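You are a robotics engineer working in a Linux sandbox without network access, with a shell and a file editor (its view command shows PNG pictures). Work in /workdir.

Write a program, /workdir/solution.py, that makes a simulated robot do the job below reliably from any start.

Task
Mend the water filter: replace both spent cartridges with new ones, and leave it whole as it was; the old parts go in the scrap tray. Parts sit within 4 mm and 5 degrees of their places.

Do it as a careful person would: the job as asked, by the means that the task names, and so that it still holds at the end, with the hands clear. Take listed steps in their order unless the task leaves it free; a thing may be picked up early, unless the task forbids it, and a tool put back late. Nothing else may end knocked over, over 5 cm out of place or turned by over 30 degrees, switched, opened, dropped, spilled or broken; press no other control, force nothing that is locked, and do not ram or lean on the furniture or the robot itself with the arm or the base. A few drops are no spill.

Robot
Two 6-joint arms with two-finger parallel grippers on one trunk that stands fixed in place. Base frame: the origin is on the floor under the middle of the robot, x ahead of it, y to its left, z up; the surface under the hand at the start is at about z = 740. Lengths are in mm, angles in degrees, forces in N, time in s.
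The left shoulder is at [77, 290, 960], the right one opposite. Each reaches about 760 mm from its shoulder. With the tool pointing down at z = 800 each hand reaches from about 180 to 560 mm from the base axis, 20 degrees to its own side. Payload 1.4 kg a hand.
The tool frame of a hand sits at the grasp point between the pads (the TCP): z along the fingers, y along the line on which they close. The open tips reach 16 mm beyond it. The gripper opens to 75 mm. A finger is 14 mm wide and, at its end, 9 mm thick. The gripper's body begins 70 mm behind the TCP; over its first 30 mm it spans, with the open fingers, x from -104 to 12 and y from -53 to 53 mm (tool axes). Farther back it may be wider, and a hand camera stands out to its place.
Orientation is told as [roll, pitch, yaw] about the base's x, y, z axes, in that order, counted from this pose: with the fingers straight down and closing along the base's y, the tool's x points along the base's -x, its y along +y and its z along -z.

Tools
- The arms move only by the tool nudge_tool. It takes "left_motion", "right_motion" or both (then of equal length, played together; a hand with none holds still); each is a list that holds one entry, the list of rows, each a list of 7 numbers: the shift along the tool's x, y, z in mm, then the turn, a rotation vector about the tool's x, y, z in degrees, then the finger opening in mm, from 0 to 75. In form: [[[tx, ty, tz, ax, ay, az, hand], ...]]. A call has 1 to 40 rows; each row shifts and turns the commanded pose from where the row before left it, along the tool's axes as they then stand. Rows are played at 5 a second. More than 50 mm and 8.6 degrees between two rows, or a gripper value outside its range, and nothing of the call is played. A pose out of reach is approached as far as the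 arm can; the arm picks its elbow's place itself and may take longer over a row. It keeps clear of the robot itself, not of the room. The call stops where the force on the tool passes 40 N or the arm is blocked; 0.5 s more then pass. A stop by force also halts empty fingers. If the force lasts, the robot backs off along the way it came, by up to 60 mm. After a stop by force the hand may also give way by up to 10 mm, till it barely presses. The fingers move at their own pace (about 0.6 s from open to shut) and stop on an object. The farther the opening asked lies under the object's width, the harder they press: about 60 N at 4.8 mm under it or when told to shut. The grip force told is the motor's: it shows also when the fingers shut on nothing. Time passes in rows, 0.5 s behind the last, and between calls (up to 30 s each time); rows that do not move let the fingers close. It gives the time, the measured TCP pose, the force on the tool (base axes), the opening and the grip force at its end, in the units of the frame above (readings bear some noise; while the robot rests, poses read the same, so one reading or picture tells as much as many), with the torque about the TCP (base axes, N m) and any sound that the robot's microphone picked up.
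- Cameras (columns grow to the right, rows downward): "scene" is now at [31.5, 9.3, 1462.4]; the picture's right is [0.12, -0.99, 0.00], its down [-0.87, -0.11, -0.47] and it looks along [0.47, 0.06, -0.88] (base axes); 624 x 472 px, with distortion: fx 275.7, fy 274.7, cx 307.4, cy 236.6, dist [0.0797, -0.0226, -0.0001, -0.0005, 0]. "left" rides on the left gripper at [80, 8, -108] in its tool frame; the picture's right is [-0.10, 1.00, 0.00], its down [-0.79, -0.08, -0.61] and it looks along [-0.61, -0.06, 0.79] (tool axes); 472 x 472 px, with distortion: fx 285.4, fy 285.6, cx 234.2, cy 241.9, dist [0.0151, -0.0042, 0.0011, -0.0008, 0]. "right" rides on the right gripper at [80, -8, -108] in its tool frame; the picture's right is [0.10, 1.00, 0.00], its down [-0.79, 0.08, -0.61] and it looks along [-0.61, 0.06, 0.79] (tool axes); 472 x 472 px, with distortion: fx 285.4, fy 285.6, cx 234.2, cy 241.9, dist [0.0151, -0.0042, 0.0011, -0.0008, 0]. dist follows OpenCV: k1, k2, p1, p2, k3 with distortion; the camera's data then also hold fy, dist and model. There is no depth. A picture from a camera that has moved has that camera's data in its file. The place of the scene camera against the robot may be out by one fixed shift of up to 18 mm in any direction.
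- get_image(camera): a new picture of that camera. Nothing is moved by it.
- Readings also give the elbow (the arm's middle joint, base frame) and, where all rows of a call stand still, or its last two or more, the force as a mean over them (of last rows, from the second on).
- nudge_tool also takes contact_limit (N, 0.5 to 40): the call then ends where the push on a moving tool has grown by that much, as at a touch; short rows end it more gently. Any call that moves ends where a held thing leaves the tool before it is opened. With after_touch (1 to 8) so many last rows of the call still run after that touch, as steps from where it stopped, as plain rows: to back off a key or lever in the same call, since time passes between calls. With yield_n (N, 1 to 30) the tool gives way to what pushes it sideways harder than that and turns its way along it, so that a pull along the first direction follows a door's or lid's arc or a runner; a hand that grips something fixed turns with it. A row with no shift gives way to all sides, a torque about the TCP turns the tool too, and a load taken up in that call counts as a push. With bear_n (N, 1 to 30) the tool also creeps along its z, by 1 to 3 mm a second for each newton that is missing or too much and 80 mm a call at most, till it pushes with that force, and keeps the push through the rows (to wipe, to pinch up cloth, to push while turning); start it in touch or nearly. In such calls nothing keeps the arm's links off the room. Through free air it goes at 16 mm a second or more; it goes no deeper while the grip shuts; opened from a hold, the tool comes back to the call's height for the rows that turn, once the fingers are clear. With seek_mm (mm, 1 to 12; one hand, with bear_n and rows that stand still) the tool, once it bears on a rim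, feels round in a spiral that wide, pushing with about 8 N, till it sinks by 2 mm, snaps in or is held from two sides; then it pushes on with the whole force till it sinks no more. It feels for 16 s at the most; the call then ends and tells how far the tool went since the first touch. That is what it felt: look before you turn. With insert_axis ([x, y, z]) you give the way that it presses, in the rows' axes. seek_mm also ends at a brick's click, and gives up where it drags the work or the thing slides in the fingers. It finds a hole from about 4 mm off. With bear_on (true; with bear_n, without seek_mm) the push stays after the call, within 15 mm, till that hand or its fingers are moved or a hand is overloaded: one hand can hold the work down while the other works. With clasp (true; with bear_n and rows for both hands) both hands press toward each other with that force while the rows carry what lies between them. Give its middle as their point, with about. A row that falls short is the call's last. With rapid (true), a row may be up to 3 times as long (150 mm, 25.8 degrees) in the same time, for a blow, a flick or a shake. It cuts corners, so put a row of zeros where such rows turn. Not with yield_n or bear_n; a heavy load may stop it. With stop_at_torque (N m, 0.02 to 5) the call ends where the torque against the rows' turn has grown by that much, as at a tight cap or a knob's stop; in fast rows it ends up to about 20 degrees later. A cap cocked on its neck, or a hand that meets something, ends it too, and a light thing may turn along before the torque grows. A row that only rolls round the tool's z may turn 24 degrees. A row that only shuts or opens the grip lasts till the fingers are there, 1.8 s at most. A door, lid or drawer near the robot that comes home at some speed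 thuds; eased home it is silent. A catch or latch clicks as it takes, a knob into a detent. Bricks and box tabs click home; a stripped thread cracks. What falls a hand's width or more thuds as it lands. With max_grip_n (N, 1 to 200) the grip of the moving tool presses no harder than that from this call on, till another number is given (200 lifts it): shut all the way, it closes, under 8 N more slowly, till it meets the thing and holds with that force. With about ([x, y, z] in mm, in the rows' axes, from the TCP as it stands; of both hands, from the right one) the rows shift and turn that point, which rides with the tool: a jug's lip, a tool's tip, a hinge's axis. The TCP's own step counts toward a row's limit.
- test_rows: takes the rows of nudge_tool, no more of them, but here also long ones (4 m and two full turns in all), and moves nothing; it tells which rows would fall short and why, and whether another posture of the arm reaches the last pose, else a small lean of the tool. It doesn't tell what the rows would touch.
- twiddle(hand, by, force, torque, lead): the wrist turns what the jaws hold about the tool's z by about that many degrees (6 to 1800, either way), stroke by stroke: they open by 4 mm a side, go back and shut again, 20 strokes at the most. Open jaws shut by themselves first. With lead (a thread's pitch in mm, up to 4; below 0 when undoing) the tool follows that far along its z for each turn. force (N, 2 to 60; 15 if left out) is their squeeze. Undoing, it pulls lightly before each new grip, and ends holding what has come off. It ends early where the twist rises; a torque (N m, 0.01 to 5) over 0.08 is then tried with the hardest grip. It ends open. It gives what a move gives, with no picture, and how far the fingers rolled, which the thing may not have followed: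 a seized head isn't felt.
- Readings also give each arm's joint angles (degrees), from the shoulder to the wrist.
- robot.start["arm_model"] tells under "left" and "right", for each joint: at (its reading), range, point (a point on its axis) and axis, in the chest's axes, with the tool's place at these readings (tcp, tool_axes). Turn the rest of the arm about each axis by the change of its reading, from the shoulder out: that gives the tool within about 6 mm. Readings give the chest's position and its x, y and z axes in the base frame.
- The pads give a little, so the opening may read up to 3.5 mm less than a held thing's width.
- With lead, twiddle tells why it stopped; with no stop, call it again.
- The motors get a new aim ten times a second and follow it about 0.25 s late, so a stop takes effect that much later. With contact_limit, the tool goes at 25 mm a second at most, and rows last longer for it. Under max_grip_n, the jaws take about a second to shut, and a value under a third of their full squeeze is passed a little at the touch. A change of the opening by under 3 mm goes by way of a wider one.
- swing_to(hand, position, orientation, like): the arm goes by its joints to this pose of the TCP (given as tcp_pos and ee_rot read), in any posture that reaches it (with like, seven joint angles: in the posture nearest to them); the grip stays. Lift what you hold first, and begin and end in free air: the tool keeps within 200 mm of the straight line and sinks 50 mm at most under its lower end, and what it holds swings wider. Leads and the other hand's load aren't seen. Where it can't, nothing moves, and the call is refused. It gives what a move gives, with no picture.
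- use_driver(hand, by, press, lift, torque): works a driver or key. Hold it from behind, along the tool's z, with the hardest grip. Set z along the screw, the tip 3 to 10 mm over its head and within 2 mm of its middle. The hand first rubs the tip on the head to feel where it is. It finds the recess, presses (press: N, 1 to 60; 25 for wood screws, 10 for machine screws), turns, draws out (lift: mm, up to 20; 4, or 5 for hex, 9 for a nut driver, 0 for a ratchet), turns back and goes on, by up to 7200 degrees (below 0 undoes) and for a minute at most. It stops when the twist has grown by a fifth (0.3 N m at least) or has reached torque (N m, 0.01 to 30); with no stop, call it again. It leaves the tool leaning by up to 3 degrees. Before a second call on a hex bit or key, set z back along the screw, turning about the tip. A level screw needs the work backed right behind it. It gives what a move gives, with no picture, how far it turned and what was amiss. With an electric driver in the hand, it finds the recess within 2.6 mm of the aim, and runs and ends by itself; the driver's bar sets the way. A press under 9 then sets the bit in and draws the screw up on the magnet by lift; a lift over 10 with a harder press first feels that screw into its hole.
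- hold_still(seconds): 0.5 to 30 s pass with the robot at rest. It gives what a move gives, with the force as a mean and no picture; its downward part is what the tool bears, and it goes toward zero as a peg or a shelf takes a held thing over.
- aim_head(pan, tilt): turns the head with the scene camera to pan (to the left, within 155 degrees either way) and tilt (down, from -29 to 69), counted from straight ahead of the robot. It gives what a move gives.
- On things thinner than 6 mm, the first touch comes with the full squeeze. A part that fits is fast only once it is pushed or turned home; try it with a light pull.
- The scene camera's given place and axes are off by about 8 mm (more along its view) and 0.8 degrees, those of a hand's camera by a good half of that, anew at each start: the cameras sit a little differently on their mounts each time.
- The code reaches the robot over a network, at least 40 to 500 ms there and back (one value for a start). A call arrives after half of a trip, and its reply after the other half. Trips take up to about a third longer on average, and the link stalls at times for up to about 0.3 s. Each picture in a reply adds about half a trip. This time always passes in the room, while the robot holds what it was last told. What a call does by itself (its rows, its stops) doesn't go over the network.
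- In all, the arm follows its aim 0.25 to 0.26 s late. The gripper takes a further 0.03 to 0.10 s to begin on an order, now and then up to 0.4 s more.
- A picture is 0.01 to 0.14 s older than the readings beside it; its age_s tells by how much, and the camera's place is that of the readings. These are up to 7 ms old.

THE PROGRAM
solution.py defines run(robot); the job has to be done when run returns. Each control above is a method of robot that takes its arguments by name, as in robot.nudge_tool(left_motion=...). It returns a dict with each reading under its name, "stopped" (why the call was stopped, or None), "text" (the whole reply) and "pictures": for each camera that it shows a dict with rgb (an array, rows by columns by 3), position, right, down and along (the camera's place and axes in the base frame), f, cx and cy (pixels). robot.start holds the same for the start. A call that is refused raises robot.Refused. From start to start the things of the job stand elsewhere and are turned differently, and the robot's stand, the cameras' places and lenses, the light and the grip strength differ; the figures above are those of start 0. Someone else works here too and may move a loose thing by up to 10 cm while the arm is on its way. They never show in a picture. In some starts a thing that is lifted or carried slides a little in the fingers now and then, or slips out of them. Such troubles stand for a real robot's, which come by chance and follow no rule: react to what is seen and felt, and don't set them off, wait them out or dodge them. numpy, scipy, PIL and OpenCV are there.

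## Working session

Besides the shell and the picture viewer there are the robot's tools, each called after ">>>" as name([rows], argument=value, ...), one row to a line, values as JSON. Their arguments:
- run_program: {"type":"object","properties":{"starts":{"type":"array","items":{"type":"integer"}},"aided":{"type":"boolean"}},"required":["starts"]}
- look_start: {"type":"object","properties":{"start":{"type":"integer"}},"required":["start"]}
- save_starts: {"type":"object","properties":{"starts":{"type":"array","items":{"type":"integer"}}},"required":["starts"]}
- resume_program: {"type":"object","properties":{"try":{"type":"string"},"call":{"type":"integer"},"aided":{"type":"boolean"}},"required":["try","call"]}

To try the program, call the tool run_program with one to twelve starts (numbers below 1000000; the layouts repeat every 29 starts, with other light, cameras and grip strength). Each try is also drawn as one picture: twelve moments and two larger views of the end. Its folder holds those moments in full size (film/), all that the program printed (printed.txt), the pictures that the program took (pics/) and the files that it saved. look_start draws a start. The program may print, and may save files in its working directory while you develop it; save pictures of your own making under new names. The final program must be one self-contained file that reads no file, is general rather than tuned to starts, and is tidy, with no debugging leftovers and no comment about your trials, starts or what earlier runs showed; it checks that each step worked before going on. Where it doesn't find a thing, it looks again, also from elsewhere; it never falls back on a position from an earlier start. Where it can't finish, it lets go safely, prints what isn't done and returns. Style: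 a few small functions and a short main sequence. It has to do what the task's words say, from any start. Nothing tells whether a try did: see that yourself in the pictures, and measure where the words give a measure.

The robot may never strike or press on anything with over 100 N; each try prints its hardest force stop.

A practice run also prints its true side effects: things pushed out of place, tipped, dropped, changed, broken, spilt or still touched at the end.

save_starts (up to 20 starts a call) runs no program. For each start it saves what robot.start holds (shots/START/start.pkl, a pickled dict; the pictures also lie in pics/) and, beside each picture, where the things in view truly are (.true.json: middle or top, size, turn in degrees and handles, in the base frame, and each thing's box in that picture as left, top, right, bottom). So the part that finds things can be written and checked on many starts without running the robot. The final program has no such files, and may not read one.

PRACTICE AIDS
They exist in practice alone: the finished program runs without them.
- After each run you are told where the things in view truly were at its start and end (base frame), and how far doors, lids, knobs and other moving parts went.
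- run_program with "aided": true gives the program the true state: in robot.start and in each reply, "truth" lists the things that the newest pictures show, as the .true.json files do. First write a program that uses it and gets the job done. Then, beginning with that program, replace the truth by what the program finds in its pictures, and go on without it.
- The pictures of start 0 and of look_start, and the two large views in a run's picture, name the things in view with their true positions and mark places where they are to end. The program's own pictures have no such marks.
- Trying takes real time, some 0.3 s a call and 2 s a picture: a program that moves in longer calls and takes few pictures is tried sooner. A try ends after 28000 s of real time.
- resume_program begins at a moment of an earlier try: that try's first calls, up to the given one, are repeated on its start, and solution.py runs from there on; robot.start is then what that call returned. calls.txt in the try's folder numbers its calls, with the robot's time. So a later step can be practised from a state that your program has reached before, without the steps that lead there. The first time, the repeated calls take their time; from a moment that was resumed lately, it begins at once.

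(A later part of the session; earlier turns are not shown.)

```bash
cd /workdir && cat src/p8*.py src/p9*.py
```

```text
# ---------------------------------------------------------------- handling
# A grip is a tool pose counted from the thing; passing is the cost of handing it on from there.
# A goal is a pose of the thing counted from its support; it comes down onto it from the height rise.

Grip = namedtuple("Grip", "cost pose width passing")
Goal = namedtuple("Goal", "cost support pose rise")
SPINS = np.array([turn(z=angle) for angle in range(0, 360, 15)])
ASIDES = (0, -8, 8, -17, 17)
STANDING = shift(z=100.5)
THICKNESS = 43
MAKESHIFT = 8
RISE, HOOD_RISE = 55, 126


def hood_grips():
    """By the ends or by the flanks of the handle; the odd tilts serve a hood that has fallen over."""
    tilts = [(tilt, abs(tilt - 25) / 30) for tilt in range(10, 61, 10)]
    tilts += [(tilt, MAKESHIFT) for tilt in (-50, -40, 75, 90)]
    return [Grip(cost + extra, tool_at((0, 0, 135), heading, tilt) @ shift(z=-7), width, np.inf)
            for heading, width, cost in ((90, 59, 0), (-90, 59, 0), (0, 13, 0.5), (180, 13, 0.5))
            for tilt, extra in tilts]


def cartridge_grips():
    """Just under the cap, or round the middle, which suits one that lies."""
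    high = [Grip(abs(tilt - 35) / 30, tool_at((0, 0, -14), 0, tilt) @ shift(x=2), THICKNESS, 12)
            for tilt in (15, 25, 35, 45, 55, 70)]
    low = [Grip(1.5, tool_at((0, 0, -50), 0, sign * tilt) @ shift(2, 0, -4), THICKNESS, 6)
           for tilt in (50, 65, 80, 95, 110, 125) for sign in (1, -1)]
    return high + low


def grips(name):
    """The ways to hold a thing, and the turns about its axis that leave it the same."""
    return (hood_grips(), SPINS[:1]) if name == "hood" else (cartridge_grips(), SPINS)


def foot_of(name):
    return np.array([0, 0, kind_of(name).bulk[-1][:, 2].min()])


def opening_for(width):
    return min(width + 19, 75)


def second_grips(name, held, costs):
    """The (cost, grip, spin) with which another hand can take hold of a thing that sits at this pose in a hand."""
    holds, spins = grips(name)
    ours = [solid for pose in backed(np.eye(4), 0, 35) for solid in hand_bulk(pose, opening_for(THICKNESS))]
    options = [(cost + crowding(gap(ours, hand_bulk(held @ spin @ grip.pose, opening_for(THICKNESS)))), grip, spin)
               for grip, cost in zip(holds, costs) if cost < np.inf for spin in spins]
    return [option for option in options if option[0] < np.inf]


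def offers(side):
    """Tool poses in which a hand may hold a thing out to the other one."""
    points = list(itertools.product((340, 420), (-80, 0, 80), (990, 1050)))
    ways = itertools.product(points, range(-90, 1, 30), range(10, 91, 20), range(-120, 121, 30))
    return np.array([tool_at(point, heading * SIDES[side], tilt) @ turn(z=roll)
                     for point, heading, tilt, roll in ways])


def shoves(place):
    """Ways to slide or turn a lying hood: the places that it passes, and the points that shut fingers pass for that."""
    middle = shift(*apply(place, (0, 0, 62))[:2], TABLE) @ turn(z=bearing(place[:3, 2]))
    for side, sense, size in itertools.product(range(0, 360, 90), (-1, 0, 1), (25, 50, 75)):
        face = middle @ turn(z=side)
        pivot = face @ shift(y=-100 * sense)
        steps = [turn(z=sense * step) if sense else shift(x=-1.5 * step) for step in np.linspace(0, size, 6)]
        motions = pivot @ np.array(steps) @ inv(pivot)
        points = [apply(face, (100, 42 * sense, 45))] + [apply(move @ face, (76, 42 * sense, 45)) for move in motions]
        yield motions @ place, [points[0] + RISE * UP, *points, points[-1] + RISE * UP]


def delivery(room, grip, width, goals):
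    """The cost of the best goal for a thing held with this grip, and its index."""
    places = {support: room.map.place(support) for support in {goal.support for goal in goals}}
    paths = backed([places[goal.support] @ goal.pose @ grip for goal in goals], 0, 70, 0)
    paths[:, 2, 2, 3] += goals[0].rise
    return room.best([goal.cost for goal in goals], paths, opening_for(width) - 6)


class Job:
    """Finds things, picks them up and puts them down. One thing is handled at a time."""

    def __init__(self, robot):
        self.robot, self.map = robot, Map(robot.start)
        self.sight = Sight(robot, self.map)
        self.arms = {side: Arm(robot, self.map, side) for side in SIDES}
        self.troubles, self.grip, self.origin, self.eyes = 0, None, None, []

    def whim(self, *shape):
        """Costs by chance, so that a step is tried in another way after each trouble."""
        return CHANCE.random(shape) * 0.6 * self.troubles

    def room(self, side, without=None):
        """The room of an arm while the other one rests."""
        return Room(self.map, side, without, [REST[OTHER[side]]])

    def face(self, side, point, aside=0, others=None):
        """Aim a hand's camera at a point, with the other arm at these poses or at rest; gives whether it could."""
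        heading = bearing(point - shoulder(side)) + aside
        views = list(itertools.product((0, 12, 25, 40, 55), (170, 220, 280, 340), (-40, -20, 0, 20, 40)))
        poses = [tool_at(point, heading + swing, tilt) @ shift(z=-back) for tilt, back, swing in views]
        costs = np.abs(np.array(views) - (40 if others else 25, 0, 0)) @ (1 / 30, 1 / 100, 1 / 20)
        costs += 2 * self.whim(len(views))
        index = Room(self.map, side, None, others or [REST[OTHER[side]]]).best(costs, backed(poses, 0, -30), 75)[1]
        if index is not None:
            if not others:
                self.arms[OTHER[side]].rest()
            self.arms[side].travel(poses[index])
        return index is not None

    def nearest_free(self, point):
        """The hand to look at a point with: an empty one, if there is one."""
        return min(SIDES, key=lambda side: (bool(self.map.load(side)), norm(point - shoulder(side))))

    def outlooks(self, names):
        """Bring a camera to one viewpoint after the other, and name it."""
        points = [self.map.place(name)[:3, 3] for name in names if name in self.map.carrier]
        for point in points:
            if self.face(self.nearest_free(point), point):
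                yield self.nearest_free(point)
        for arm in self.arms.values():
            arm.rest()
        yield "scene"
        points += [np.array([x, y, TABLE + 40]) for y in (220, 20, -200, -450) for x in (360, 560)]
        for aside, point in itertools.product((0, 35, -35), points):
            if self.face(self.nearest_free(point), point, aside):
                yield self.nearest_free(point)

    def find(self, *names):
        """Look around until the map is sure of these things."""
        def missing():
            return [name for name in names if name not in self.map.carrier or name in self.sight.doubted]

        outlooks = self.outlooks(missing())
        for stray in itertools.count(190, 30):
            if not missing():
                return
            camera = next(outlooks, None)
            if not camera:
                raise Trouble("not found: " + ", ".join(missing()))
            self.sight.look(camera, missing(), stray)

    def watch(self, name):
        """Look with the cameras that are on the work; gives whether a thing was seen."""
        seen = {name} & {thing for camera in self.eyes for thing in self.sight.look(camera, [name])}
        self.sight.doubted -= seen
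        return bool(seen)

    def home_in(self, arm, aim, stages, name):
        """Go through the poses aim(stage), looking after each one that a thing is where it was taken to be."""
        watched = "filter" if self.map.carrier.get(name) == "filter" else name
        for stage in stages:
            pose = aim(stage)
            arm.move(pose)
            arm.settle(pose, max(1.2, stage / 20))
            if not self.watch(watched) and watched and stage == stages[0]:
                self.sight.doubted.add(watched)
            miss = to_six(inv(pose) @ aim(stage))
            if watched in self.sight.doubted or norm(miss[:3]) > 10 + stage / 8 or norm(miss[3:]) > 10:
                raise Trouble(f"{watched} is not where it was")

    def grasp(self, arm, name, grip, spin):
        """Close a hand on a thing."""
        def aim(back):
            return self.map.place(name) @ spin @ grip.pose @ shift(z=-back)

        arm.jaws(opening_for(grip.width))
        arm.travel(aim(80))
        self.eyes = [arm.side]
        self.home_in(arm, aim, (80, 35), name)
        arm.move(aim(0), 10)
        arm.settle(aim(0), 1.2)
        self.grip = grip
        arm.jaws(0)
        if abs(self.map.width[arm.side] - grip.width) > 4:
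            arm.jaws(opening_for(grip.width))
            self.sight.doubted.add(name)
            raise Trouble(f"the hand did not get hold of {name}")
        self.map.take(name, arm.side, grip.pose)

    def onward(self, side, name, goals):
        """What it costs a hand to bring a thing to its goals, for each grip."""
        room = self.room(side, name)
        return np.array([grip.cost + delivery(room, grip.pose, grip.width, goals)[0] for grip in grips(name)[0]])

    def over_filter(self, name):
        return norm((self.map.place(name) - self.map.place("filter"))[:2, 3]) < 70

    def holds(self, side, name, rise, onward):
        """Each (cost, grip, spin) with which a hand may take a thing where it is, lift it and get it to its goals.

        A cartridge that lies against something is met off its middle, so that a finger rolls it clear.
        """
        (holds, spins), room = grips(name), self.room(side, name)
        if name != "hood" and lean(self.map.place(name)) > 75:
            spins = np.vstack([spins @ shift(y=aside) for aside in ASIDES])
        for grip, rest in zip(holds, onward[side]):
            paths = backed(self.map.place(name) @ spins @ grip.pose, 0, 40, 80, 0)
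            paths[:, 3, 2, 3] += rise
            costs = norm(spins[:, :3, 3], axis=1) / 3 + self.whim(len(spins))
            cost, index = room.best(costs, paths, opening_for(grip.width))
            if cost < np.inf and rest > grip.passing:
                takers = second_grips(name, inv(grip.pose), onward[OTHER[side]])
                rest = min([rest] + [grip.passing + taker[0] for taker in takers])
            cost += rest + self.whim()
            if cost < np.inf:
                yield cost, grip, spins[index]

    def pick(self, name, goals):
        """Take a thing with the hand and grip that suit both where it is and where it is to go."""
        self.find(name)
        rise = HOOD_RISE if name == "hood" and self.over_filter(name) else RISE
        onward = {side: self.onward(side, name, goals) for side in SIDES}
        options = [(*hold, side) for side in SIDES for hold in self.holds(side, name, rise, onward)]
        if not options:
            if name == "hood" and lean(self.map.place(name)) > 60:
                self.shove_hood(onward)
            raise Trouble(f"no hand can take {name}")
        _, grip, spin, side = min(options, key=lambda option: option[0])
        self.arms[OTHER[side]].rest()
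        self.grasp(self.arms[side], name, grip, spin)
        self.origin = Goal(MAKESHIFT, None, self.map.place(name), rise)
        self.lift(self.arms[side], rise)

    def prospect(self, room, places, onward):
        """The cost of sliding the hood through these places: it is to end on the table, where it can be taken."""
        others = self.map.bulk(set(self.map.carrier) - {"hood"})
        gaps = np.array([gap([apply(place, solid) for solid in kind_of("hood").bulk], others) for place in places])
        middle = apply(places[-1], (0, 0, 70))
        if gaps.min() < min(gaps[0], 0) - 12 or self.sight.bareness(middle, 55) < 0.75:
            return np.inf
        taking = room.best(onward, backed([places[-1] @ grip.pose for grip in hood_grips()], 0, 40, 80), 75)[0]
        remote = abs(norm((middle - shoulder(room.side))[:2]) - 400) / 20
        return min(taking, 35) + remote + np.clip(15 - gaps, 0, None).mean() / 2 + self.whim()

    def shove_hood(self, onward):
        """Push a hood that no hand can take as it lies to where one can, or at least out into the open."""
        middle = apply(self.map.place("hood"), (0, 0, 70))
        arm = self.arms[self.nearest_free(middle)]
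        if self.face(arm.side, middle):
            self.sight.look(arm.side, ["hood"])
        room, heading, options = self.room(arm.side, "hood"), bearing(middle - shoulder(arm.side)), []
        for places, points in shoves(self.map.place("hood")):
            cost = self.prospect(room, places, onward[arm.side])
            options += [(cost, places[-1], [tool_at(point, heading + swing, tilt) for point in points])
                        for swing in (-45, 0, 45) for tilt in (8, 22, 34)]
        costs, ends, paths = map(np.array, zip(*options))
        index = room.best(costs, paths, 0)[1]
        if index is not None:
            arm.jaws(2)
            arm.travel(paths[index, 0])
            self.sight.doubted.add("hood")
            for pose in paths[index, 1:]:
                arm.move(pose, 8)
            self.map.set("hood", np.full(6, 6), ends[index])
            arm.jaws(75)

    def lift(self, arm, rise):
        """Lift what a hand has just taken straight up; a cartridge in its socket needs a pull."""
        start = arm.pose()
        self.touch()
        for height in (25, rise):
            arm.move(shift(z=height) @ start, 8)
        if arm.pose()[2, 3] - start[2, 3] < rise - 20:
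            raise Trouble(f"{arm.held()} does not come up")

    def meeting(self, giver, taker, name, goals):
        """The best pose for a giving hand, with the grip and spin for the taking one."""
        held = self.map.pose(name)
        pairs = second_grips(name, held, self.onward(taker, name, goals))
        poses = offers(giver)
        takes = np.array([held @ spin @ grip.pose for _, grip, spin in pairs]).reshape(-1, 4, 4)
        paths = backed(poses[:, None] @ takes, 0, 40, 80)
        room, own = self.room(giver), backed(poses, 0, 80)
        costs = np.array([pair[0] for pair in pairs]) + self.whim(*paths.shape[:2])
        ranks = room.strain(own).max(1) + (costs + self.room(taker).strain(paths).max(2)).min(1, initial=np.inf)
        best = np.inf, None
        for k in np.argsort(ranks)[:80]:
            if ranks[k] < best[0] - 0.5:
                first = room.best(0, own[k:k + 1], 75, self.arms[giver].load())[0]
                beside = Room(self.map, taker, name, [poses[k]])
                cost, index = beside.best(costs[k] + first, paths[k], opening_for(THICKNESS))
                best = (cost, (poses[k], *pairs[index][1:])) if cost < best[0] else best
        if best[0] == np.inf:
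            raise Trouble(f"{name} cannot be passed to the other hand")
        return best[1]

    def hand_over(self, name, goals):
        """Pass a cartridge to the other hand, in the air over the table."""
        giver = self.arms[self.map.carrier[name]]
        taker = self.arms[OTHER[giver.side]]
        pose, grip, spin = self.meeting(giver.side, taker.side, name, goals)
        taker.rest()
        giver.travel(pose)
        self.sight.look(giver.side)
        self.grasp(taker, name, grip, spin)
        giver.jaws(opening_for(THICKNESS))
        giver.move(giver.pose() @ shift(z=-80))

    def deliverer(self, name, goals):
        """Get a thing into a hand that reaches one of its goals; gives the arm and that goal."""
        if not goals:
            raise Trouble(f"there is no place for {name}")
        if self.map.carrier.get(name) not in SIDES:
            self.pick(name, goals)
        for passes_left in (2, 1, 0):
            arm = self.arms[self.map.carrier[name]]
            self.sight.look(arm.side)
            index = delivery(self.room(arm.side), inv(self.map.pose(name)), self.grip.width, goals)[1]
            if index is not None:
                return arm, goals[index]
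            if not passes_left or name == "hood":
                raise Trouble(f"{name} cannot be brought to its place")
            self.hand_over(name, goals)

    def bring(self, name, goals, stages):
        """Bring a thing down over its best goal, through these heights; gives the arm and its aim by height.

        Over the filter or the tray, the other hand's camera watches from the side.
        """
        arm, goal = self.deliverer(name, goals)

        def aim(height):
            return shift(z=height) @ self.map.place(goal.support) @ goal.pose @ inv(self.map.pose(name))

        self.arms[OTHER[arm.side]].rest()
        arm.travel(aim(goal.rise))
        self.eyes, point = [arm.side], apply(shift(z=-20) @ aim(0) @ self.map.pose(name), foot_of(name) + (0, 0, 70))
        if goal.support and self.face(OTHER[arm.side], point, 0, [aim(goal.rise), aim(0), aim(0) @ shift(z=-70)]):
            self.eyes.append(OTHER[arm.side])
        self.home_in(arm, aim, (goal.rise, *stages), goal.support)
        return arm, aim

    def touch(self):
        """Allow for the filter or the tray being nudged by a thing in a hand."""
        held = self.map.bulk(self.map.load("left") + self.map.load("right"))
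        for name in ("filter", "tray"):
            if held and gap(self.map.bulk([name]), held) < 15:
                self.map.loosen(name, NUDGED)

    def release(self, arm):
        """Open a hand, draw it back and look at what it let go of."""
        name = arm.held()
        self.touch()
        self.map.let_go(name)
        arm.jaws(opening_for(self.grip.width) - 6)
        arm.move(arm.pose() @ shift(z=-70))
        if not self.watch(name):
            self.sight.doubted.add(name)
        self.find(name)

    def set_down(self, name, goals):
        """Put a thing down at one of its goals, and let go once it bears there."""
        arm, aim = self.bring(name, goals, [15])
        if abs(arm.press(aim, -3, [3])) > 7:
            self.sight.bare[norm((GRID - self.map.place(name)[:3, 3])[:, :2], axis=1) < 40] = False
            raise Trouble(f"{name} does not come to rest where it should")
        self.release(arm)

    def lose(self, name):
        """Take it that a thing which has slipped out of a hand is somewhere under it."""
        fall = np.vstack(self.map.bulk([name]))[:, 2].min() - TABLE - HOOD_SEAT[2, 3] * self.over_filter(name)
        self.map.set(name, np.full(6, 6), shift(z=-fall) @ self.map.place(name))
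        self.sight.doubted.add(name)

    def recover(self):
        """After a trouble: note what has slipped away and get the hands clear."""
        self.touch()
        for arm in self.arms.values():
            if arm.opening == 0:
                arm.jaws(0)
            if arm.held() and abs(self.map.width[arm.side] - self.grip.width) > 4:
                self.lose(arm.held())
            if not arm.held() and arm.opening == 0:
                arm.jaws(opening_for(self.grip.width))
            arm.back_off()


# ----------------------------------------------------------------- the job

SEARCH = [(0, 0), (-3, 0), (3, 0), (0, -3), (0, 3), (-6, 0), (6, 0)]
HOOD_HOME = Goal(0, "filter", HOOD_SEAT, HOOD_RISE)
TRIES = 9
REGRIP = (2, 4)


def survey(job):
    """Find everything, and let each hand learn its errors by looking at the filter."""
    checked = {side: job.sight.check_camera(side) for side in SIDES}
    for arm in job.arms.values():
        arm.rest()
    job.sight.look("scene", ["tray", "filter", "leaflet", "holder"] + FRESH)
    job.find("filter")
    for side, aside in itertools.product(SIDES, (-25, 25)):
        if job.face(side, apply(job.map.place("filter"), (0, 0, 60)), aside):
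            checked[side] = checked[side] or job.sight.check_camera(side)
            job.sight.look(side, ["filter", "leaflet", "holder", "tray"] + FRESH)
    if not job.sight.tuned.issuperset(SIDES):
        raise Trouble("a hand's camera does not find the filter")
    job.arms["right"].rest()
    job.sight.look("right", ["tray"])
    job.find("tray", "leaflet", *FRESH)


def free_spots(job, name):
    """Goals on the bare table, well away from everything else."""
    others = job.map.bulk(set(job.map.carrier) - {name})
    radius, stance = (75, np.eye(4)) if name == "hood" else (25, STANDING)
    edge, spots = max(job.map.place(other)[1, 3] for other in ("filter", "holder") if other in job.map.carrier), []
    for point in GRID[np.all(GRID[:, :2] % 40 == 0, axis=1) & (GRID[:, 1] < edge)]:
        if job.sight.bareness(point, radius + 20) > 0.95:
            room = gap([lathe((radius, 0), (radius, 140), count=12) + point], others)
            spots += [(100 / room + norm(point - job.map.place("filter")[:3, 3]) / 400, *point)] if room > 20 else []
    return [Goal(cost, None, shift(*point) @ spin @ stance, RISE)
            for cost, *point in sorted(spots)[:25] for spin in SPINS[::2]]


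def hood_spots(job):
    """Free spots for the hood; those are best from which a hand can easily put it back."""
    onward = {side: job.onward(side, "hood", [HOOD_HOME]) for side in SIDES}
    rooms, holds = [job.room(side) for side in SIDES], np.array([grip.pose for grip in hood_grips()])

    def way_back(goal):
        paths = backed(goal.pose @ holds, 0, 90)
        return min((room.strain(paths).max(1) + onward[room.side]).min() for room in rooms)

    return [goal._replace(cost=goal.cost + np.clip(way_back(goal), 3, 15)) for goal in free_spots(job, "hood")]


def tray_spots(job, name):
    """Goals in the tray: a cartridge leans on its low edge so that it lies down in a free lane, or it stands."""
    others = [apply(inv(job.map.place("tray")), solid) for solid in job.map.bulk(set(job.map.carrier) - {name})]

    def room(pose):
        return gap([apply(pose, solid) for solid in kind_of(name).bulk], others)

    goals = []
    for angle, back, lane in ((90, 35, 38), (-90, 35, 38), (0, 27, 50), (180, 27, 50)):
        for side, slant in itertools.product((-1, 0, 1), (50, 62, 75)):
            foot = turn(z=angle) @ shift(-back, side * lane, 4.5)
            pose, lying = (foot @ turn(y=tip) @ shift(-21.6, 0, 84) for tip in (slant, 90))
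            squeeze = max(0, 2 - room(pose), -room(lying))
            cost = (75 - slant) / 40 + 2 * (side == 0) + 0.5 * (back < 30) + squeeze / 3
            goals += [Goal(cost, "tray", pose @ spin, RISE) for spin in SPINS[::12] if squeeze < 9]
    spots = [shift(x, y, 4.5) @ STANDING for x in (-37, 0, 37) for y in (-52, 0, 52)]
    return goals + [Goal(5, "tray", spot @ spin, RISE) for spot in spots if room(spot) > 3 for spin in SPINS[::2]]


def offset(job, name, seat):
    """How far a part is from a seat on the filter: aside and up in mm, and in degrees."""
    miss = inv(job.map.place("filter") @ seat) @ job.map.place(name)
    spun = abs((bearing(miss[:3, 0]) + 90) % 180 - 90) if name == "hood" else 0
    return norm(miss[:2, 3]), abs(miss[2, 3]), max(lean(miss), spun)


def mount(job, name, seats):
    """Note that a part now sits on the filter, if the pictures bear that out."""
    seat = min(seats, key=lambda seat: offset(job, name, seat))
    if np.greater(offset(job, name, seat), (6, 4.5, 4)).any():
        raise Trouble(f"{name} does not sit right")
    job.map.set(name, np.zeros(6), job.map.place("filter") @ seat, "filter")


def put_back(job, name):
    """Set a held thing down on a free spot, or else where it was taken from."""
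    job.set_down(name, free_spots(job, name) + [job.origin])


def park_hood(job):
    job.set_down("hood", hood_spots(job))
    if lean(job.map.place("hood")) > 8:
        raise Trouble("the hood does not stand upright")


def take_off_hood(job):
    job.find("hood")
    room = gap(job.map.bulk(["hood"]), job.map.bulk(set(job.map.carrier) - {"hood"}))
    if job.map.carrier["hood"] or room < 60:
        park_hood(job)


def scrap(job, name):
    def in_tray():
        x, y, z = apply(inv(job.map.place("tray")) @ job.map.place(name), (0, 0, -46))
        return not job.map.carrier[name] and abs(x) < 55 and abs(y) < 70 and z < 65

    job.find("tray", name)
    if not in_tray():
        job.set_down(name, tray_spots(job, name))
    if not in_tray():
        raise Trouble(f"{name} is not in the tray")


def press_home(job, arm, aim):
    """Press a cartridge in; gives whether it clicked. One that sinks in with no click needs a new grip."""
    if arm.press(aim, 8, (5, 9, 13, 17, 21, 25)) < 7 and "snap" not in arm.heard:
        job.release(arm)
        raise Trouble("the cartridge did not click")
    return "snap" in arm.heard


def lower_home(job, arm, aim):
    """Lower the hood over the plinth; gives whether it went all the way down."""
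    return arm.press(aim, -5, [4]) < 5


def seat(job, name, seats, goals, stages, lower):
    """Bring a part onto the filter; where it lands beside its seat, try a little aside."""
    arm, aim = job.bring(name, goals, stages)
    for along, across in SEARCH:
        aside = shift(*apply(turn(z=bearing(arm.pose()[:3, 2])), (along, across, 0)))
        arm.move(aside @ aim(stages[-1]))
        arm.settle(aside @ aim(stages[-1]), 0.8, apply(job.map.pose(name), foot_of(name)))
        if lower(job, arm, lambda height: aside @ aim(height)):
            job.release(arm)
            return mount(job, name, seats)
        job.touch()
        arm.move(aside @ aim(stages[-1] + 8))
        job.watch("filter")
    raise Trouble(f"{name} does not go into its place")


def next_fresh(job):
    """The new cartridge to fit next: one that is on its way, else one that stands."""
    left = [name for name in FRESH if job.map.carrier[name] != "filter"]
    job.find("filter", *left)
    begun = [name for name in left if job.map.carrier[name] or job.over_filter(name)]
    return min(begun or left, key=lambda name: lean(job.map.place(name)) > 20)


def install(job):
    name = next_fresh(job)
    if job.troubles in REGRIP and job.map.carrier[name] in SIDES:
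        put_back(job, name)
    empty = [socket for socket in SOCKETS if all(offset(job, part, socket)[0] > 10 for part in job.map.load("filter"))]
    goals = [Goal(rank, "filter", socket @ spin, RISE) for rank, socket in enumerate(empty) for spin in SPINS]
    seat(job, name, empty, goals, [35, 22], press_home)


def put_on_hood(job):
    """Put the hood back the way round that it was; the other way is a last resort.

    It is first stood on the table if it has fallen over, or after repeated troubles.
    """
    job.find("filter", "hood")
    if job.troubles in REGRIP or lean(job.map.place("hood")) > 25:
        park_hood(job)
    goals = [HOOD_HOME]
    if job.troubles > min(REGRIP):
        goals.append(Goal(MAKESHIFT, "filter", HOOD_SEAT @ turn(z=180), HOOD_RISE))
    seat(job, "hood", [HOOD_SEAT], goals, [100, 50, 20], lower_home)


def persist(job, step, *names):
    """Do a step, and again after a trouble; gives the last trouble if it never worked."""
    for count in range(TRIES):
        job.troubles = count
        try:
            if count:
                job.recover()
            return step(job, *names)
        except (Trouble, job.robot.Refused, ValueError, cv2.error) as trouble:
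            reason = str(trouble)
    return reason


def let_go(job):
    """Set down whatever is still in a hand, and take the hands clear."""
    job.recover()
    for arm in job.arms.values():
        if arm.held():
            put_back(job, arm.held())
    for arm in job.arms.values():
        arm.rest()


def check_tray(job):
    for name in SPENT:
        scrap(job, name)


def run(robot):
    steps = [("find the parts", survey),
             ("take off the hood", take_off_hood),
             ("scrap the first spent cartridge", scrap, SPENT[0]),
             ("scrap the second spent cartridge", scrap, SPENT[1]),
             ("fit the first new cartridge", install),
             ("fit the second new cartridge", install),
             ("put the hood back", put_on_hood),
             ("check the tray", check_tray)]
    job = Job(robot)
    for done, (_, *step) in enumerate(steps):
        trouble = persist(job, *step)
        if trouble:
            print(f"Gave up: {trouble}. Not done: " + ", ".join(words for words, *_ in steps[done:]) + ".")
            break
    trouble = persist(job, let_go)
    if trouble:
        print(f"The hands are not clear: {trouble}.")
```

```bash
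cd /workdir && cat src/p1.py src/p2.py src/p3.py src/p4.py
```

```text
"""Replace the two spent cartridges of the water filter and put its hood back.

The cameras fit outline models of the parts (pictures, sight). One Kalman filter turns
these fits into the places of the parts and into a calibration of the two arms (map).
Grips, viewpoints and ways are chosen from the map (planning, handling). Each step of
the job is checked, and tried again in another way after a trouble; see run at the end.

Lengths are in mm, angles in degrees, forces in N; poses are 4 x 4 matrices.
"""
import itertools
from collections import namedtuple
from contextlib import suppress

import cv2
import numpy as np
from numpy.linalg import inv, norm
from scipy.linalg import block_diag
from scipy.spatial import ConvexHull
from scipy.spatial.transform import Rotation

TABLE = 740.0
UP = np.array([0.0, 0.0, 1.0])
SIDES = {"left": 1, "right": -1}
DIRECTIONS = np.array([(np.cos(rise) * np.cos(angle), np.cos(rise) * np.sin(angle), np.sin(rise))
                       for rise in np.radians(np.arange(-90, 91, 10))
                       for angle in np.linspace(0, 2 * np.pi, 1 + int(59 * np.cos(rise)), endpoint=False)])


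class Trouble(Exception):
    """A step did not work."""


# ---------------------------------------------------------------- geometry

def turn(x=0.0, y=0.0, z=0.0):
    """The pose that turns by this rotation vector."""
    pose = np.eye(4)
    pose[:3, :3] = cv2.Rodrigues(np.radians([x, y, z]))[0]
    return pose


def shift(x=0.0, y=0.0, z=0.0):
    pose = np.eye(4)
    pose[:3, 3] = x, y, z
    return pose


def from_six(six):
    return shift(*six[:3]) @ turn(*six[3:])


def to_six(pose):
    """The shift and the rotation vector of a pose."""
    return np.r_[pose[:3, 3], np.degrees(cv2.Rodrigues(pose[:3, :3].copy())[0].ravel())]


def apply(pose, points):
    return np.asarray(points) @ pose[:3, :3].T + pose[:3, 3]


def backed(poses, *distances):
    """For each tool pose, those that lie these distances behind it."""
    return np.asarray(poses)[..., None, :, :] @ np.array([shift(z=-distance) for distance in distances])


def bearing(vector):
    return np.degrees(np.arctan2(vector[1], vector[0]))


def lean(pose):
    """The angle between a pose's z axis and the vertical."""
    return np.degrees(np.arccos(np.clip(pose[2, 2], -1, 1)))


def between(start, end, step=35.0, angle=6.0):
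    """Poses along the straight way from start to end, without the start."""
    way, spin = end[:3, 3] - start[:3, 3], to_six(inv(start) @ end)[3:]
    count = int(max(1, np.ceil(norm(way) / step), np.ceil(norm(spin) / angle)))
    return [shift(*way * k / count) @ start @ turn(*spin * k / count) for k in range(1, count + 1)]


# -------------------------------------------------------------- kinematics

DOWN = np.diag([-1.0, 1.0, -1.0, 1.0])
WRIST = np.array([-44.0, 0.0, -166.3])
LOWEST = np.array([-148.0, -75.0, 24.0, -88.0, 2.0, -118.0])
HIGHEST = np.array([173.0, 118.0, 150.0, 88.0, 178.0, 118.0])


def tool_at(point, heading, tilt):
    """A tool pose with level jaws whose fingers are tilted from straight down toward the heading."""
    return shift(*point) @ turn(z=heading) @ turn(y=-tilt) @ DOWN


def shoulder(side):
    return np.array([60.0, 300.0 * SIDES[side], 960.0])


def chain(side, q):
    """The tool's pose at these joint angles, and a point on and the axis of each joint."""
    sign = SIDES[side]
    links = [shoulder(side), (20, 0, 0), (0, 0, 264), (245, 0, 60), (0, 0, -74), (0, 0, 0)]
    axes = np.array([(0, 0, -sign), (0, 1, 0), (0, 1, 0), (0, 1, 0), (sign, 0, 0), (0, 0, sign)], float)
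    pose, points = np.eye(4), []
    for k, angle in enumerate(q - np.array([0, 0, 90, 90, 90, 0])):
        pose = pose @ shift(*links[k]) @ turn(*axes[k] * angle)
        points.append(pose[:3, 3])
        axes[k] = pose[:3, :3] @ axes[k]
    return pose @ DOWN @ shift(*-WRIST), np.array(points), axes


def angles(side, poses):
    """The joint angles for one or many tool poses; beyond reach the elbow comes out straight."""
    sign, axes = SIDES[side], np.moveaxis((poses @ DOWN)[..., :3, :3], (-2, -1), (0, 1))
    x, y, z = np.moveaxis(poses[..., :3, :] @ np.r_[WRIST, 1] - shoulder(side), -1, 0)
    swing = np.arctan2(y, x)
    ahead = np.cos(swing) * axes[0] + np.sin(swing) * axes[1]
    across = np.cos(swing) * axes[1] - np.sin(swing) * axes[0]
    pitch = np.arctan2(ahead[2], axes[2, 2])
    out, up = np.hypot(x, y) - 20 + 74 * np.sin(pitch), z + 74 * np.cos(pitch)
    upper, fore = 264.0, np.hypot(245, 60)
    bend = np.arccos(np.clip((out ** 2 + up ** 2 - upper ** 2 - fore ** 2) / (2 * upper * fore), -1, 1))
    lift = np.arctan2(out, up) - np.arctan2(fore * np.sin(bend), upper + fore * np.cos(bend))
    elbow = bend + np.arctan2(60, 245)
    aside, roll = np.arcsin(np.clip(-across[2], -1, 1)), np.arctan2(across[0], across[1])
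    joints = [-sign * swing, lift, elbow, pitch - lift - elbow + np.pi, np.pi / 2 + sign * aside, sign * roll]
    return np.degrees(np.stack(joints, -1))


def levers(side, q, point):
    """The torque on each joint, in N m, for each N along x, y and z at a point of the tool."""
    pose, points, axes = chain(side, q)
    return np.cross(axes, apply(pose, point) - points) / 1000


def read_tool(reply, side):
    roll, pitch, yaw = reply[side + "_ee_rot"]
    return shift(*reply[side + "_tcp_pos"]) @ turn(z=yaw) @ turn(y=pitch) @ turn(x=roll) @ DOWN


# ------------------------------------------------------------------ shapes
# A solid is the convex hull of its corners. The looks of a thing are solids with a colour,
# its bulk is what the arms keep clear of, and its stances are the ways it may rest on the
# table: (pose, turns about the vertical, spread).

Kind = namedtuple("Kind", "looks bulk stances weight", defaults=[0])


def lathe(*rings, x=0.0, count=40):
    """An upright round solid from rings (radius, height)."""
    around = (np.arange(count) + 0.5) * 2 * np.pi / count
    return np.vstack([np.c_[x + r * np.cos(around), r * np.sin(around), np.full(count, z)] for r, z in rings])


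def slab(length, width, bottom, top, radius, taper=0.0):
    """A block with rounded upright edges."""
    corners = lathe((radius - taper, bottom), (radius, top), count=16)
    corners[:, :2] += np.sign(corners[:, :2]) * (length / 2 - radius, width / 2 - radius)
    return corners


def box(xs, ys, zs):
    return np.array(list(itertools.product(xs, ys, zs)), float)


def rod(start, end, radius):
    ball = lathe((0.5, -0.87), (1, 0), (0.5, 0.87), count=8) * radius
    return np.vstack([ball + start, ball + end])


def jaws(parts, opening):
    """The solids of both fingers, from those of one."""
    return [(np.array(part) + (0, opening / 2, 0)) * (1, side, 1) for part in parts for side in (1, -1)]


def cartridge(colour):
    """A cartridge, counted from the middle of its cap."""
    looks = [(lathe((21.7, -8.1), (21.7, 5.9), (19.4, 8.4)), "blue"), (lathe((21.8, -84.7), (21.8, -8.1)), colour)]
    stances = [(shift(z=100.5), [0], (12, 12, 4, 0.7, 0.7, 0)),
               (shift(z=23) @ turn(y=90), range(0, 360, 20), (3, 12, 12, 12, 4, 0))]
    stances += [(shift(z=height) @ turn(y=angle), range(0, 360, 20), (12, 12, 12, 12, 12, 0))
                for height, angle in ((48, 70), (76, 45), (60, 90))]
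    stances += [(shift(z=138), [0], (12, 12, 8, 6, 6, 0))]
    return Kind(looks, [lathe((22, -84), (22, 8.5), count=16), lathe((7, -100.5), (7, -84), count=8)], stances, 1.0)


def leaflet():
    """The leaning card with the two blue circles of its drawing; the wall stands behind it."""
    card = shift(0, -94, 1) @ turn(x=61)
    circles = [(apply(card, lathe((19.5, 0), x=x) + (0, 67, 0)), "blue") for x in (48.5, 116.5)]
    sheet = apply(card, box((-210, 210), (0, 303), [0]))
    bulk = [np.vstack([sheet, box((-210, 210), [97], [0])]), box((-900, 900), (120, 200), (0, 700))]
    return Kind(circles + [(sheet, "white")], bulk, [(np.eye(4), range(-114, -60, 6), FLAT)])


FLAT = (15, 15, 0.3, 0.1, 0.1, 8)
NUDGED = (2, 2, 0, 0, 0, 1.5)
SOCKETS = [shift(37, 0, 130.5), shift(-37, 0, 130.5)]
HOOD_SEAT = shift(z=30)
KINDS = {
    "tray": Kind([(slab(141, 171, 0, 29, 13.5, taper=2.6), "red")],
                 [box((x * 64, x * 71), (-86, 86), (0, 30)) for x in (1, -1)]
                 + [box((-71, 71), (y * 79, y * 86), (0, 30)) for y in (1, -1)],
                 [(np.eye(4), range(0, 360, 12), FLAT)]),
    "filter": Kind([(lathe((20.6, 41.6), (20.6, 44.9), x=x), "blue") for x in (37, -37)]
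                   + [(slab(125.2, 50.4, 30.4, 41.6, 0.3), "grey")],
                   [box((-82, 126), (-45, 45), (0, 30)), box((-63, 63), (-25, 25), (30, 45)),
                    box((93, 107), (-56, 28), (30, 177))],
                   [(np.eye(4), range(-160, -15, 8), FLAT)]),
    "hood": Kind([(slab(59, 12, 121, 139, 2), "black"), (slab(134, 58.5, 0, 119.2, 3), "clear")],
                 [box((-30, 30), (-7, 7), (121, 139)), box((-68, 68), (-30, 30), (0, 121))],
                 [(np.eye(4), range(0, 360, 10), (15, 15, 1, 0.3, 0.3, 8)),
                  (shift(z=40), range(0, 360, 10), (15, 15, 15, 8, 8, 8))]
                 + [(shift(z=29.3) @ turn(x=x), range(0, 360, 12), (15, 6, 15, 6, 8, 6)) for x in (90, -90)], 2.0),
    "leaflet": leaflet(),
    "holder": Kind([(slab(151, 71, 0, 5, 2), "grey")],
                   [box((-75, 75), (-35, 35), (0, 5))] + [lathe((17, 5), (17, 22), x=x, count=12) for x in (37, -37)],
                   [(np.eye(4), range(0, 360, 12), FLAT)]),
    "spent": cartridge("brown"),
    "fresh": cartridge("white"),
}

FINGER_LOOKS = [[(8, 0, 13.8), (8, 2.2, 13.8), (0.8, 0, 15.6), (0.8, 1.2, 15.6), (-5.2, 0, 13.7),
                 (8, 7.2, -13.7), (8, 1, -13.7), (-21, 0.5, -2.2)],
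                [(8, 9.1, -17.7), (8, 22.8, -50.7), (8, 12, -50.7), (8, 4, -17.7)]]
FINGER_WAIST = [(8, 0, -14), (8, 7.5, -14), (-33, 0, -14), (-33, 3, -14)]
FINGER_BULK = [[(8, 0, 14), (8, 2.5, 14), (1, 0, 16), (-5, 0, 14)] + FINGER_WAIST,
               FINGER_WAIST + [(8, 23, -51), (8, 23, -70), (8, 2, -70), (-84, 2, -64)]]
CAMERA = box((58, 102), (-28, 28), (-130, -90))
HAND_BULK = [box((-104, 12), (-56, 56), (-100, -60)), box((-84, 0), (-42, 42), (-200, -100)),
             box((0, 70), (-15, 15), (-135, -105)), CAMERA]


def kind_of(name):
    return KINDS[name.split()[0]]


def extents(solids, directions):
    """How far each solid reaches in each direction."""
    starts = np.cumsum([0] + [len(solid) for solid in solids[:-1]])
    return np.maximum.reduceat(np.float32(np.vstack(solids) @ directions.T), starts)


def gap(solids, others):
    """A lower bound on the distance between two sets of solids; below zero where they overlap."""
    return (-extents(others, -DIRECTIONS)[None] - extents(solids, DIRECTIONS)[:, None]).max(2).min()


def hand_bulk(pose, opening):
    return [apply(pose, solid) for solid in jaws(FINGER_BULK, opening) + HAND_BULK]


def arm_bulk(side, pose, opening):
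    """The solids of an arm whose tool is at this pose: fingers, hand, wrist, forearm, upper arm."""
    _, (_, base, elbow, pitch, wrist, _), axes = chain(side, angles(side, pose))
    knuckle = elbow + np.cross(pitch - elbow, axes[2]) / 4
    motor = wrist + axes[4] * SIDES[side] * 70
    links = [rod(wrist, motor, 40), rod(pitch, wrist, 52), rod(knuckle, pitch, 46), rod(base, elbow, 55)]
    return hand_bulk(pose, opening) + links


# ---------------------------------------------------------------- pictures

CONTRAST = {"blue": (-1, 0, 1), "red": (1, -1, 0), "brown": (0, 0, 0), "black": (-0.33, -0.34, -0.33),
            "grey": (-0.33, -0.34, -0.33), "white": (0, 0, 0), "clear": (-1.5, 0.8, 0.5)}
COLOURS = list(CONTRAST)
PALE = [COLOURS.index("white"), COLOURS.index("clear")]
BLUR = 0.4
Fit = namedtuple("Fit", "pose information vector shown agreed")


def camera_pose(picture):
    pose = shift(*picture["position"])
    pose[:3, :3] = Rotation.from_matrix(np.c_[picture["right"], picture["down"], picture["along"]]).as_matrix()
    return pose


def colour_masks(image):
    """Which of the colours each pixel may be."""
    red, green, blue = np.moveaxis(np.log(image + 0.03), 2, 0)
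    light, plain = image.mean(2), np.abs(blue - red) < 0.33
    masks = {"blue": blue - red > 0.33, "red": red - green > 0.6, "black": light < 0.4,
             "brown": (red - blue > 0.05) & (red - green < 0.55) & (light < 0.75), "white": plain & (light > 0.4),
             "grey": plain & (blue - red > 0.02) & (light < 0.85), "clear": light > 0}
    return np.array([masks[colour] for colour in COLOURS])


def contrast(change, colours):
    """How plainly a change of colour, from outside to inside, marks the edge of solids of these colours."""
    ways = np.array(list(CONTRAST.values()))[colours, None]
    return np.where(ways.any(2), (change * ways).sum(2), norm(change, axis=2) / 1.8)


class View:
    """A picture with its colours scaled so that the table is about 1, 1, 1."""

    def __init__(self, camera, picture):
        self.camera, self.told = camera, camera_pose(picture)
        self.focal = np.array([picture["f"], picture.get("fy", picture["f"])])
        self.centre = np.array([picture["cx"], picture["cy"]])
        self.dist = np.array(picture.get("dist", np.zeros(5)), float)
        rgb = picture["rgb"].astype(np.float32)
        light = rgb.mean(2)
        self.image = cv2.GaussianBlur(rgb / np.median(rgb[light >= np.percentile(light, 70)], 0), (0, 0), 0.7)
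        self.masks = colour_masks(self.image)
        self.hidden = np.pad(np.zeros_like(light, np.uint8)[3:-3, 3:-3], 3, constant_values=1)

    def project(self, points):
        """The pixels of points in the camera's frame."""
        flat = points[..., :2] / np.maximum(points[..., 2:], 5)
        square = np.minimum((flat ** 2).sum(-1, keepdims=True), 2.5)
        k1, k2, p1, p2 = self.dist[:4]
        skew = np.array([p2, p1])
        bent = flat * (1 + k1 * square + k2 * square ** 2 + 2 * (flat @ skew)[..., None]) + square * skew
        return bent * self.focal + self.centre

    def ray(self, pixel):
        """The direction, in the camera's frame, in which a pixel looks."""
        lens = np.array([[self.focal[0], 0, self.centre[0]], [0, self.focal[1], self.centre[1]], [0, 0, 1]])
        return np.r_[cv2.undistortPoints(np.array([[pixel]], float), lens, self.dist).ravel(), 1]

    def cells(self, pixels):
        """The rows and columns of pixels, kept within the picture."""
        return tuple(np.clip(pixels[:, ::-1].round().astype(int), 0, np.array(self.hidden.shape) - 1).T)

    def shows(self, colours, pixels):
        """May each pixel be of its colour?"""
        return self.masks[(colours, *self.cells(pixels))]

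    def paint(self, mask, points):
        """Mark a solid, with a little rim, in a mask."""
        if points[:, 2].max() > 15:
            pixels = np.clip(self.project(points[points[:, 2] > 15]), -3000, 3000)
            hull = cv2.convexHull(pixels.round().astype(np.int32))
            cv2.fillConvexPoly(mask, hull, 1)
            cv2.polylines(mask, [hull], True, 1, 3)


def layered(view, pose, looks, others, hidden):
    """The solids of a thing, each with its colour and the mask of what is hidden at its depth."""
    solids = [(apply(pose, corners), k) for k, (corners, _) in enumerate(looks)]
    solids += [(points, None) for points in others]
    hidden, layers = hidden.copy(), [None] * len(looks)
    for points, k in sorted(solids, key=lambda solid: norm(solid[0], axis=1).max()):
        if k is not None:
            layers[k] = (looks[k][0], COLOURS.index(looks[k][1]), hidden.copy())
        if all(layers):
            return layers
        if k is None or looks[k][1] != "clear":
            view.paint(hidden, points)


def unclear(pose, corners, colour, spots):
    """Which spots lie in the shadow under a dark solid, or on a top face seen so flat that it mirrors the room."""
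    top, eye = corners[:, 2].max(), -pose[:3, 3] @ pose[:3, :3]
    flat = -0.05 < (eye[2] - top) / norm(eye - corners[0]) < 0.28
    return flat & (spots[:, 2] > top - 0.1) | (colour not in PALE) & (spots[:, 2] == 0)


def outline(view, pose, layers):
    """The visible outline of a thing: points on it, their normals in the picture, their colours and solids."""
    found = [(np.zeros((0, 3)), np.zeros((0, 2)), np.zeros(0, int), np.zeros(0, int))]
    for index, (corners, colour, hidden) in enumerate(layers):
        points = apply(pose, corners)
        if points[:, 2].min() < 15:
            continue
        flat = points[:, :2] / points[:, 2:] * view.focal
        ring = cv2.convexHull(flat.astype(np.float32), returnPoints=False).ravel()
        ring = np.r_[ring, ring[0]]
        length = np.r_[0, np.cumsum(norm(np.diff(flat[ring], axis=0), axis=1))]
        along = np.arange(1, length[-1], max(2.5, length[-1] / 150))
        edge = np.searchsorted(length, along) - 1
        first, second = ring[edge], ring[edge + 1]
        part = (along - length[edge]) / (length[edge + 1] - length[edge])
        part = part * points[first, 2] / (part * points[first, 2] + (1 - part) * points[second, 2])
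        spots = corners[first] + (corners[second] - corners[first]) * part[:, None]
        normals = (flat[second] - flat[first])[:, ::-1] * (1, -1)
        normals /= norm(normals, axis=1)[:, None]
        free = (hidden[view.cells(view.project(apply(pose, spots)))] == 0) & ~unclear(pose, corners, colour, spots)
        found.append((spots[free], normals[free], np.full(free.sum(), colour), np.full(free.sum(), index)))
    return [np.concatenate(column) for column in zip(*found)]


def edges(view, pixels, normals, colours, reach):
    """How far out along each normal the picture's edge of that colour lies, and how plain it is (0 to 1)."""
    steps = np.arange(-reach - 1, reach + 1.01, 0.5)
    lines = (pixels[:, None] + normals[:, None] * steps[:, None]).astype(np.float32)
    profile = cv2.remap(view.image, lines, None, cv2.INTER_LINEAR, borderMode=cv2.BORDER_REPLICATE)
    slope = contrast(profile[:, :-2] - profile[:, 2:], colours)
    before, here, after, steps = slope[:, :-2], slope[:, 1:-1], slope[:, 2:], steps[2:-2]
    peaks = np.where((here >= before) & (here > after), here, 0)
    best = np.arange(len(pixels)), np.argmax(peaks * np.exp(-0.7 * (steps / reach) ** 2), 1)
    bend = np.minimum(before[best] - 2 * here[best] + after[best], -1e-6)
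    offsets = steps[best[1]] + np.clip(0.25 * (before[best] - after[best]) / bend, -0.5, 0.5)
    inside = view.shows(colours, pixels + normals * (offsets - 2)[:, None])
    return offsets, np.clip((peaks[best] - 0.008) / 0.025, 0, 1) * inside


def fit(view, guess, looks, others, doubt, reach):
    """Snap a thing onto the picture's edges, from a guess with the covariance doubt.

    Gives its pose in the camera's frame, what the picture alone says of a step from there
    (information matrix and vector), and for each solid how many outline points show and agree.
    The seventh number of the step is how far blur moves the edges of dark solids.
    """
    step, firm = np.zeros(7), block_diag(inv(doubt + np.eye(6) * 1e-4), 1 / BLUR ** 2)
    for reach in [*np.geomspace(reach, 2, 2 + int(2.5 * np.log(reach / 2))), 2]:
        pose = guess @ from_six(step[:6])
        spots, normals, colours, solids = outline(view, pose, layered(view, pose, looks, others, view.hidden))
        if len(spots) < 15:
            return Fit(pose, np.zeros((6, 6)), np.zeros(6), np.zeros(len(looks)), np.zeros(len(looks)))
        pixels = view.project(apply(pose, spots))
        offsets, plain = edges(view, pixels, normals, colours, reach)
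        tried = [view.project(apply(guess @ from_six(step[:6] + small), spots)) for small in np.eye(6) * 0.1]
        slopes = np.c_[((np.array(tried) - pixels) * normals).sum(-1).T * 10, ~np.isin(colours, PALE)]
        target = offsets + slopes[:, :6] @ step[:6]
        for width in (reach, 0.3 * reach, 0.3 * reach, 0.3 * reach):
            weights = plain / (1 + ((target - slopes @ step) / width) ** 2) / (0.5 * reach) ** 2
            matrix = (slopes.T * weights) @ slopes + firm
            step = np.linalg.solve(matrix, (slopes.T * weights) @ target)
    agree = (np.abs(target - slopes @ step) < 1) & (plain > 0.3)
    return Fit(guess @ from_six(step[:6]), inv(inv(matrix)[:6, :6]) - firm[:6, :6], firm[:6, :6] @ step[:6],
               np.bincount(solids, minlength=len(looks)), np.bincount(solids, agree, len(looks)))


# --------------------------------------------------------------------- map

PLAY = np.array([1.2, 1.2, 1.2, 0.3, 0.3, 0.3])


class Map:
    """A Kalman filter over six numbers for each name: the errors of the arms and cameras, the poses of things.

    The pose of a thing counts from its carrier: the filter, a hand, or (None) the room.
    """

    def __init__(self, start):
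        self.first, self.slot, self.carrier, self.mount = {}, {}, {}, {}
        self.mean, self.cov = np.zeros(0), np.zeros((0, 0))
        self.joints, self.width = {side: np.zeros(6) for side in SIDES}, {}
        self.put("scene", (12, 12, 15, 0.8, 0.8, 0.8))
        for side in SIDES:
            self.mount[side] = inv(read_tool(start, side)) @ camera_pose(start["pictures"][side])
            self.put(side + " camera", (3.5, 3.5, 6, 0.3, 0.3, 0.3))
            self.put(side + " foot", (5, 5, 3, 0.25, 0.25, 0.3), turn(y=-0.85))
            self.put(side + " joints", (0.4, 0.5, 0.6, 2, 2.5, 2))
            self.put(side + " sag", (0.01, 1, 1.5, 2.5, 4, 2), mean=(0, 0.3, 0.5, 2, 6, 0))
            self.put(side + " play", PLAY)
        self.note(start)

    def note(self, reply):
        """Take the readings of a reply. The play of an arm, the rest of its error, changes as it moves."""
        for side in SIDES:
            q, slot = angles(side, read_tool(reply, side)), self.slot[side + " play"]
            kept = np.exp(-norm(q - self.joints[side]) / 30)
            self.mean[slot] *= kept
            self.cov[slot] *= kept
            self.cov[:, slot] *= kept
            self.loosen(side + " play", PLAY * np.sqrt(1 - kept ** 2))
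            self.joints[side], self.width[side] = q, reply[side + "_width"]

    def put(self, name, spread, pose=np.eye(4), mean=0):
        """Begin anew with the numbers of a name."""
        if name not in self.slot:
            self.slot[name] = np.arange(6) + len(self.mean)
            self.mean, self.cov = np.pad(self.mean, (0, 6)), np.pad(self.cov, (0, 6))
        slot = self.slot[name]
        self.first[name], self.mean[slot] = pose, mean
        self.cov[slot], self.cov[:, slot] = 0, 0
        self.loosen(name, spread)

    def loosen(self, name, spread):
        """Be less sure of the numbers of a name."""
        self.cov[self.slot[name], self.slot[name]] += np.square(spread)

    def numbers(self, name):
        return self.mean[self.slot[name]]

    def pose(self, name):
        return self.first[name] @ from_six(self.numbers(name))

    def set(self, name, spread, place, carrier=None):
        """Record that a thing is at this place in the room, and what carries it."""
        self.put(name, spread, inv(self.place(carrier)) @ place)
        self.carrier[name] = carrier

    def take(self, name, side, grip):
        """Record that a hand holds a thing with the tool at this pose from it."""
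        self.set(name, (1, 1, 1, 0.7, 0.7, 0.7), self.place(side) @ inv(grip), side)

    def let_go(self, name):
        self.set(name, np.full(6, 3), self.place(name))

    def slides(self, name):
        """The two steps by which a held thing gives most easily: downward, and round the line of the jaws."""
        pose, down = self.pose(name), -self.place(self.carrier[name])[2, :3] * (1, 0, 1)
        return np.array([to_six(inv(pose) @ motion @ pose) for motion in (shift(*down), turn(y=1))])

    def give(self, name, amount):
        """Allow for a held thing having given by this much."""
        slides, slot = self.slides(name), self.slot[name]
        self.cov[np.ix_(slot, slot)] += slides.T @ slides * amount ** 2
        self.loosen(name, np.hypot(0.17 * amount, np.repeat((0.2, 0.1), 3)))

    def place(self, name):
        """The pose of a thing or a tool in the room."""
        if name in SIDES:
            return self.tool(name, self.joints[name])
        return self.place(self.carrier[name]) @ self.pose(name) if name else np.eye(4)

    def load(self, carrier):
        """The things that a carrier bears."""
        return [name for name in self.carrier if self.carrier[name] == carrier]

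    def bulk(self, names):
        return [apply(self.place(name), solid) for name in names for solid in kind_of(name).bulk]

    def foot(self, side):
        """How an arm as a whole is displaced from where it is said to stand."""
        return shift(*shoulder(side)) @ self.pose(side + " foot") @ shift(*-shoulder(side))

    def joint_errors(self, side, q):
        """By how much each joint truly is beyond its reading: a fixed offset, and sag under the hand's weight."""
        droop = -levers(side, q, (-35, 0, -95))[:, 2]
        return self.numbers(side + " joints") + self.numbers(side + " sag") * droop

    def tool(self, side, q):
        """Where the tool truly is when the joints read q."""
        return self.foot(side) @ chain(side, q + self.joint_errors(side, q))[0] @ self.pose(side + " play")

    def reading(self, side, pose):
        """What the joints read when the tool truly is at this pose."""
        q = angles(side, inv(self.foot(side)) @ pose @ inv(self.pose(side + " play")))
        return q - self.joint_errors(side, q)

    def eye(self, view):
        """The pose of the camera of the newest view."""
        if view.camera == "scene":
            return view.told @ self.pose("scene")
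        return self.place(view.camera) @ self.mount[view.camera] @ self.pose(view.camera + " camera")

    def expect(self, view, name):
        """The pose of a thing or a tool in a view, and how it changes with each number of the map.

        The errors of the camera's arm and of the carrier count, unless these are one and the same.
        """
        pose, slopes = inv(self.eye(view)) @ self.place(name), np.zeros((6, len(self.mean)))
        sources = {view.camera} ^ {self.carrier.get(name)}
        for key in self.slot:
            if key == name or key.split()[0] in sources:
                for index in self.slot[key]:
                    self.mean[index] += 0.05
                    slopes[:, index] = to_six(inv(self.eye(view) @ pose) @ self.place(name)) / 0.05
                    self.mean[index] -= 0.05
        return pose, slopes

    def learn(self, expected, slopes, found, limit=40):
        """Take in a fit, unless it is more of a surprise than the limit allows."""
        miss = to_six(inv(expected) @ found.pose)
        blur = np.repeat([0.3 + 0.05 * norm(miss[:3]), 0.15 + 0.05 * norm(miss[3:])], 3)
        spread = slopes @ self.cov @ slopes.T + np.diag(blur ** 2)
        weight = inv(np.eye(6) + found.information @ spread)
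        pull = weight @ (found.vector + found.information @ miss)
        surprise = pull @ (spread + inv(found.information + np.eye(6) * 1e-3)) @ pull
        if surprise > limit:
            return False
        gain = self.cov @ slopes.T
        self.mean = self.mean + gain @ pull
        self.cov = self.cov - gain @ weight @ found.information @ gain.T
        self.cov = (self.cov + self.cov.T) / 2
        return True
```

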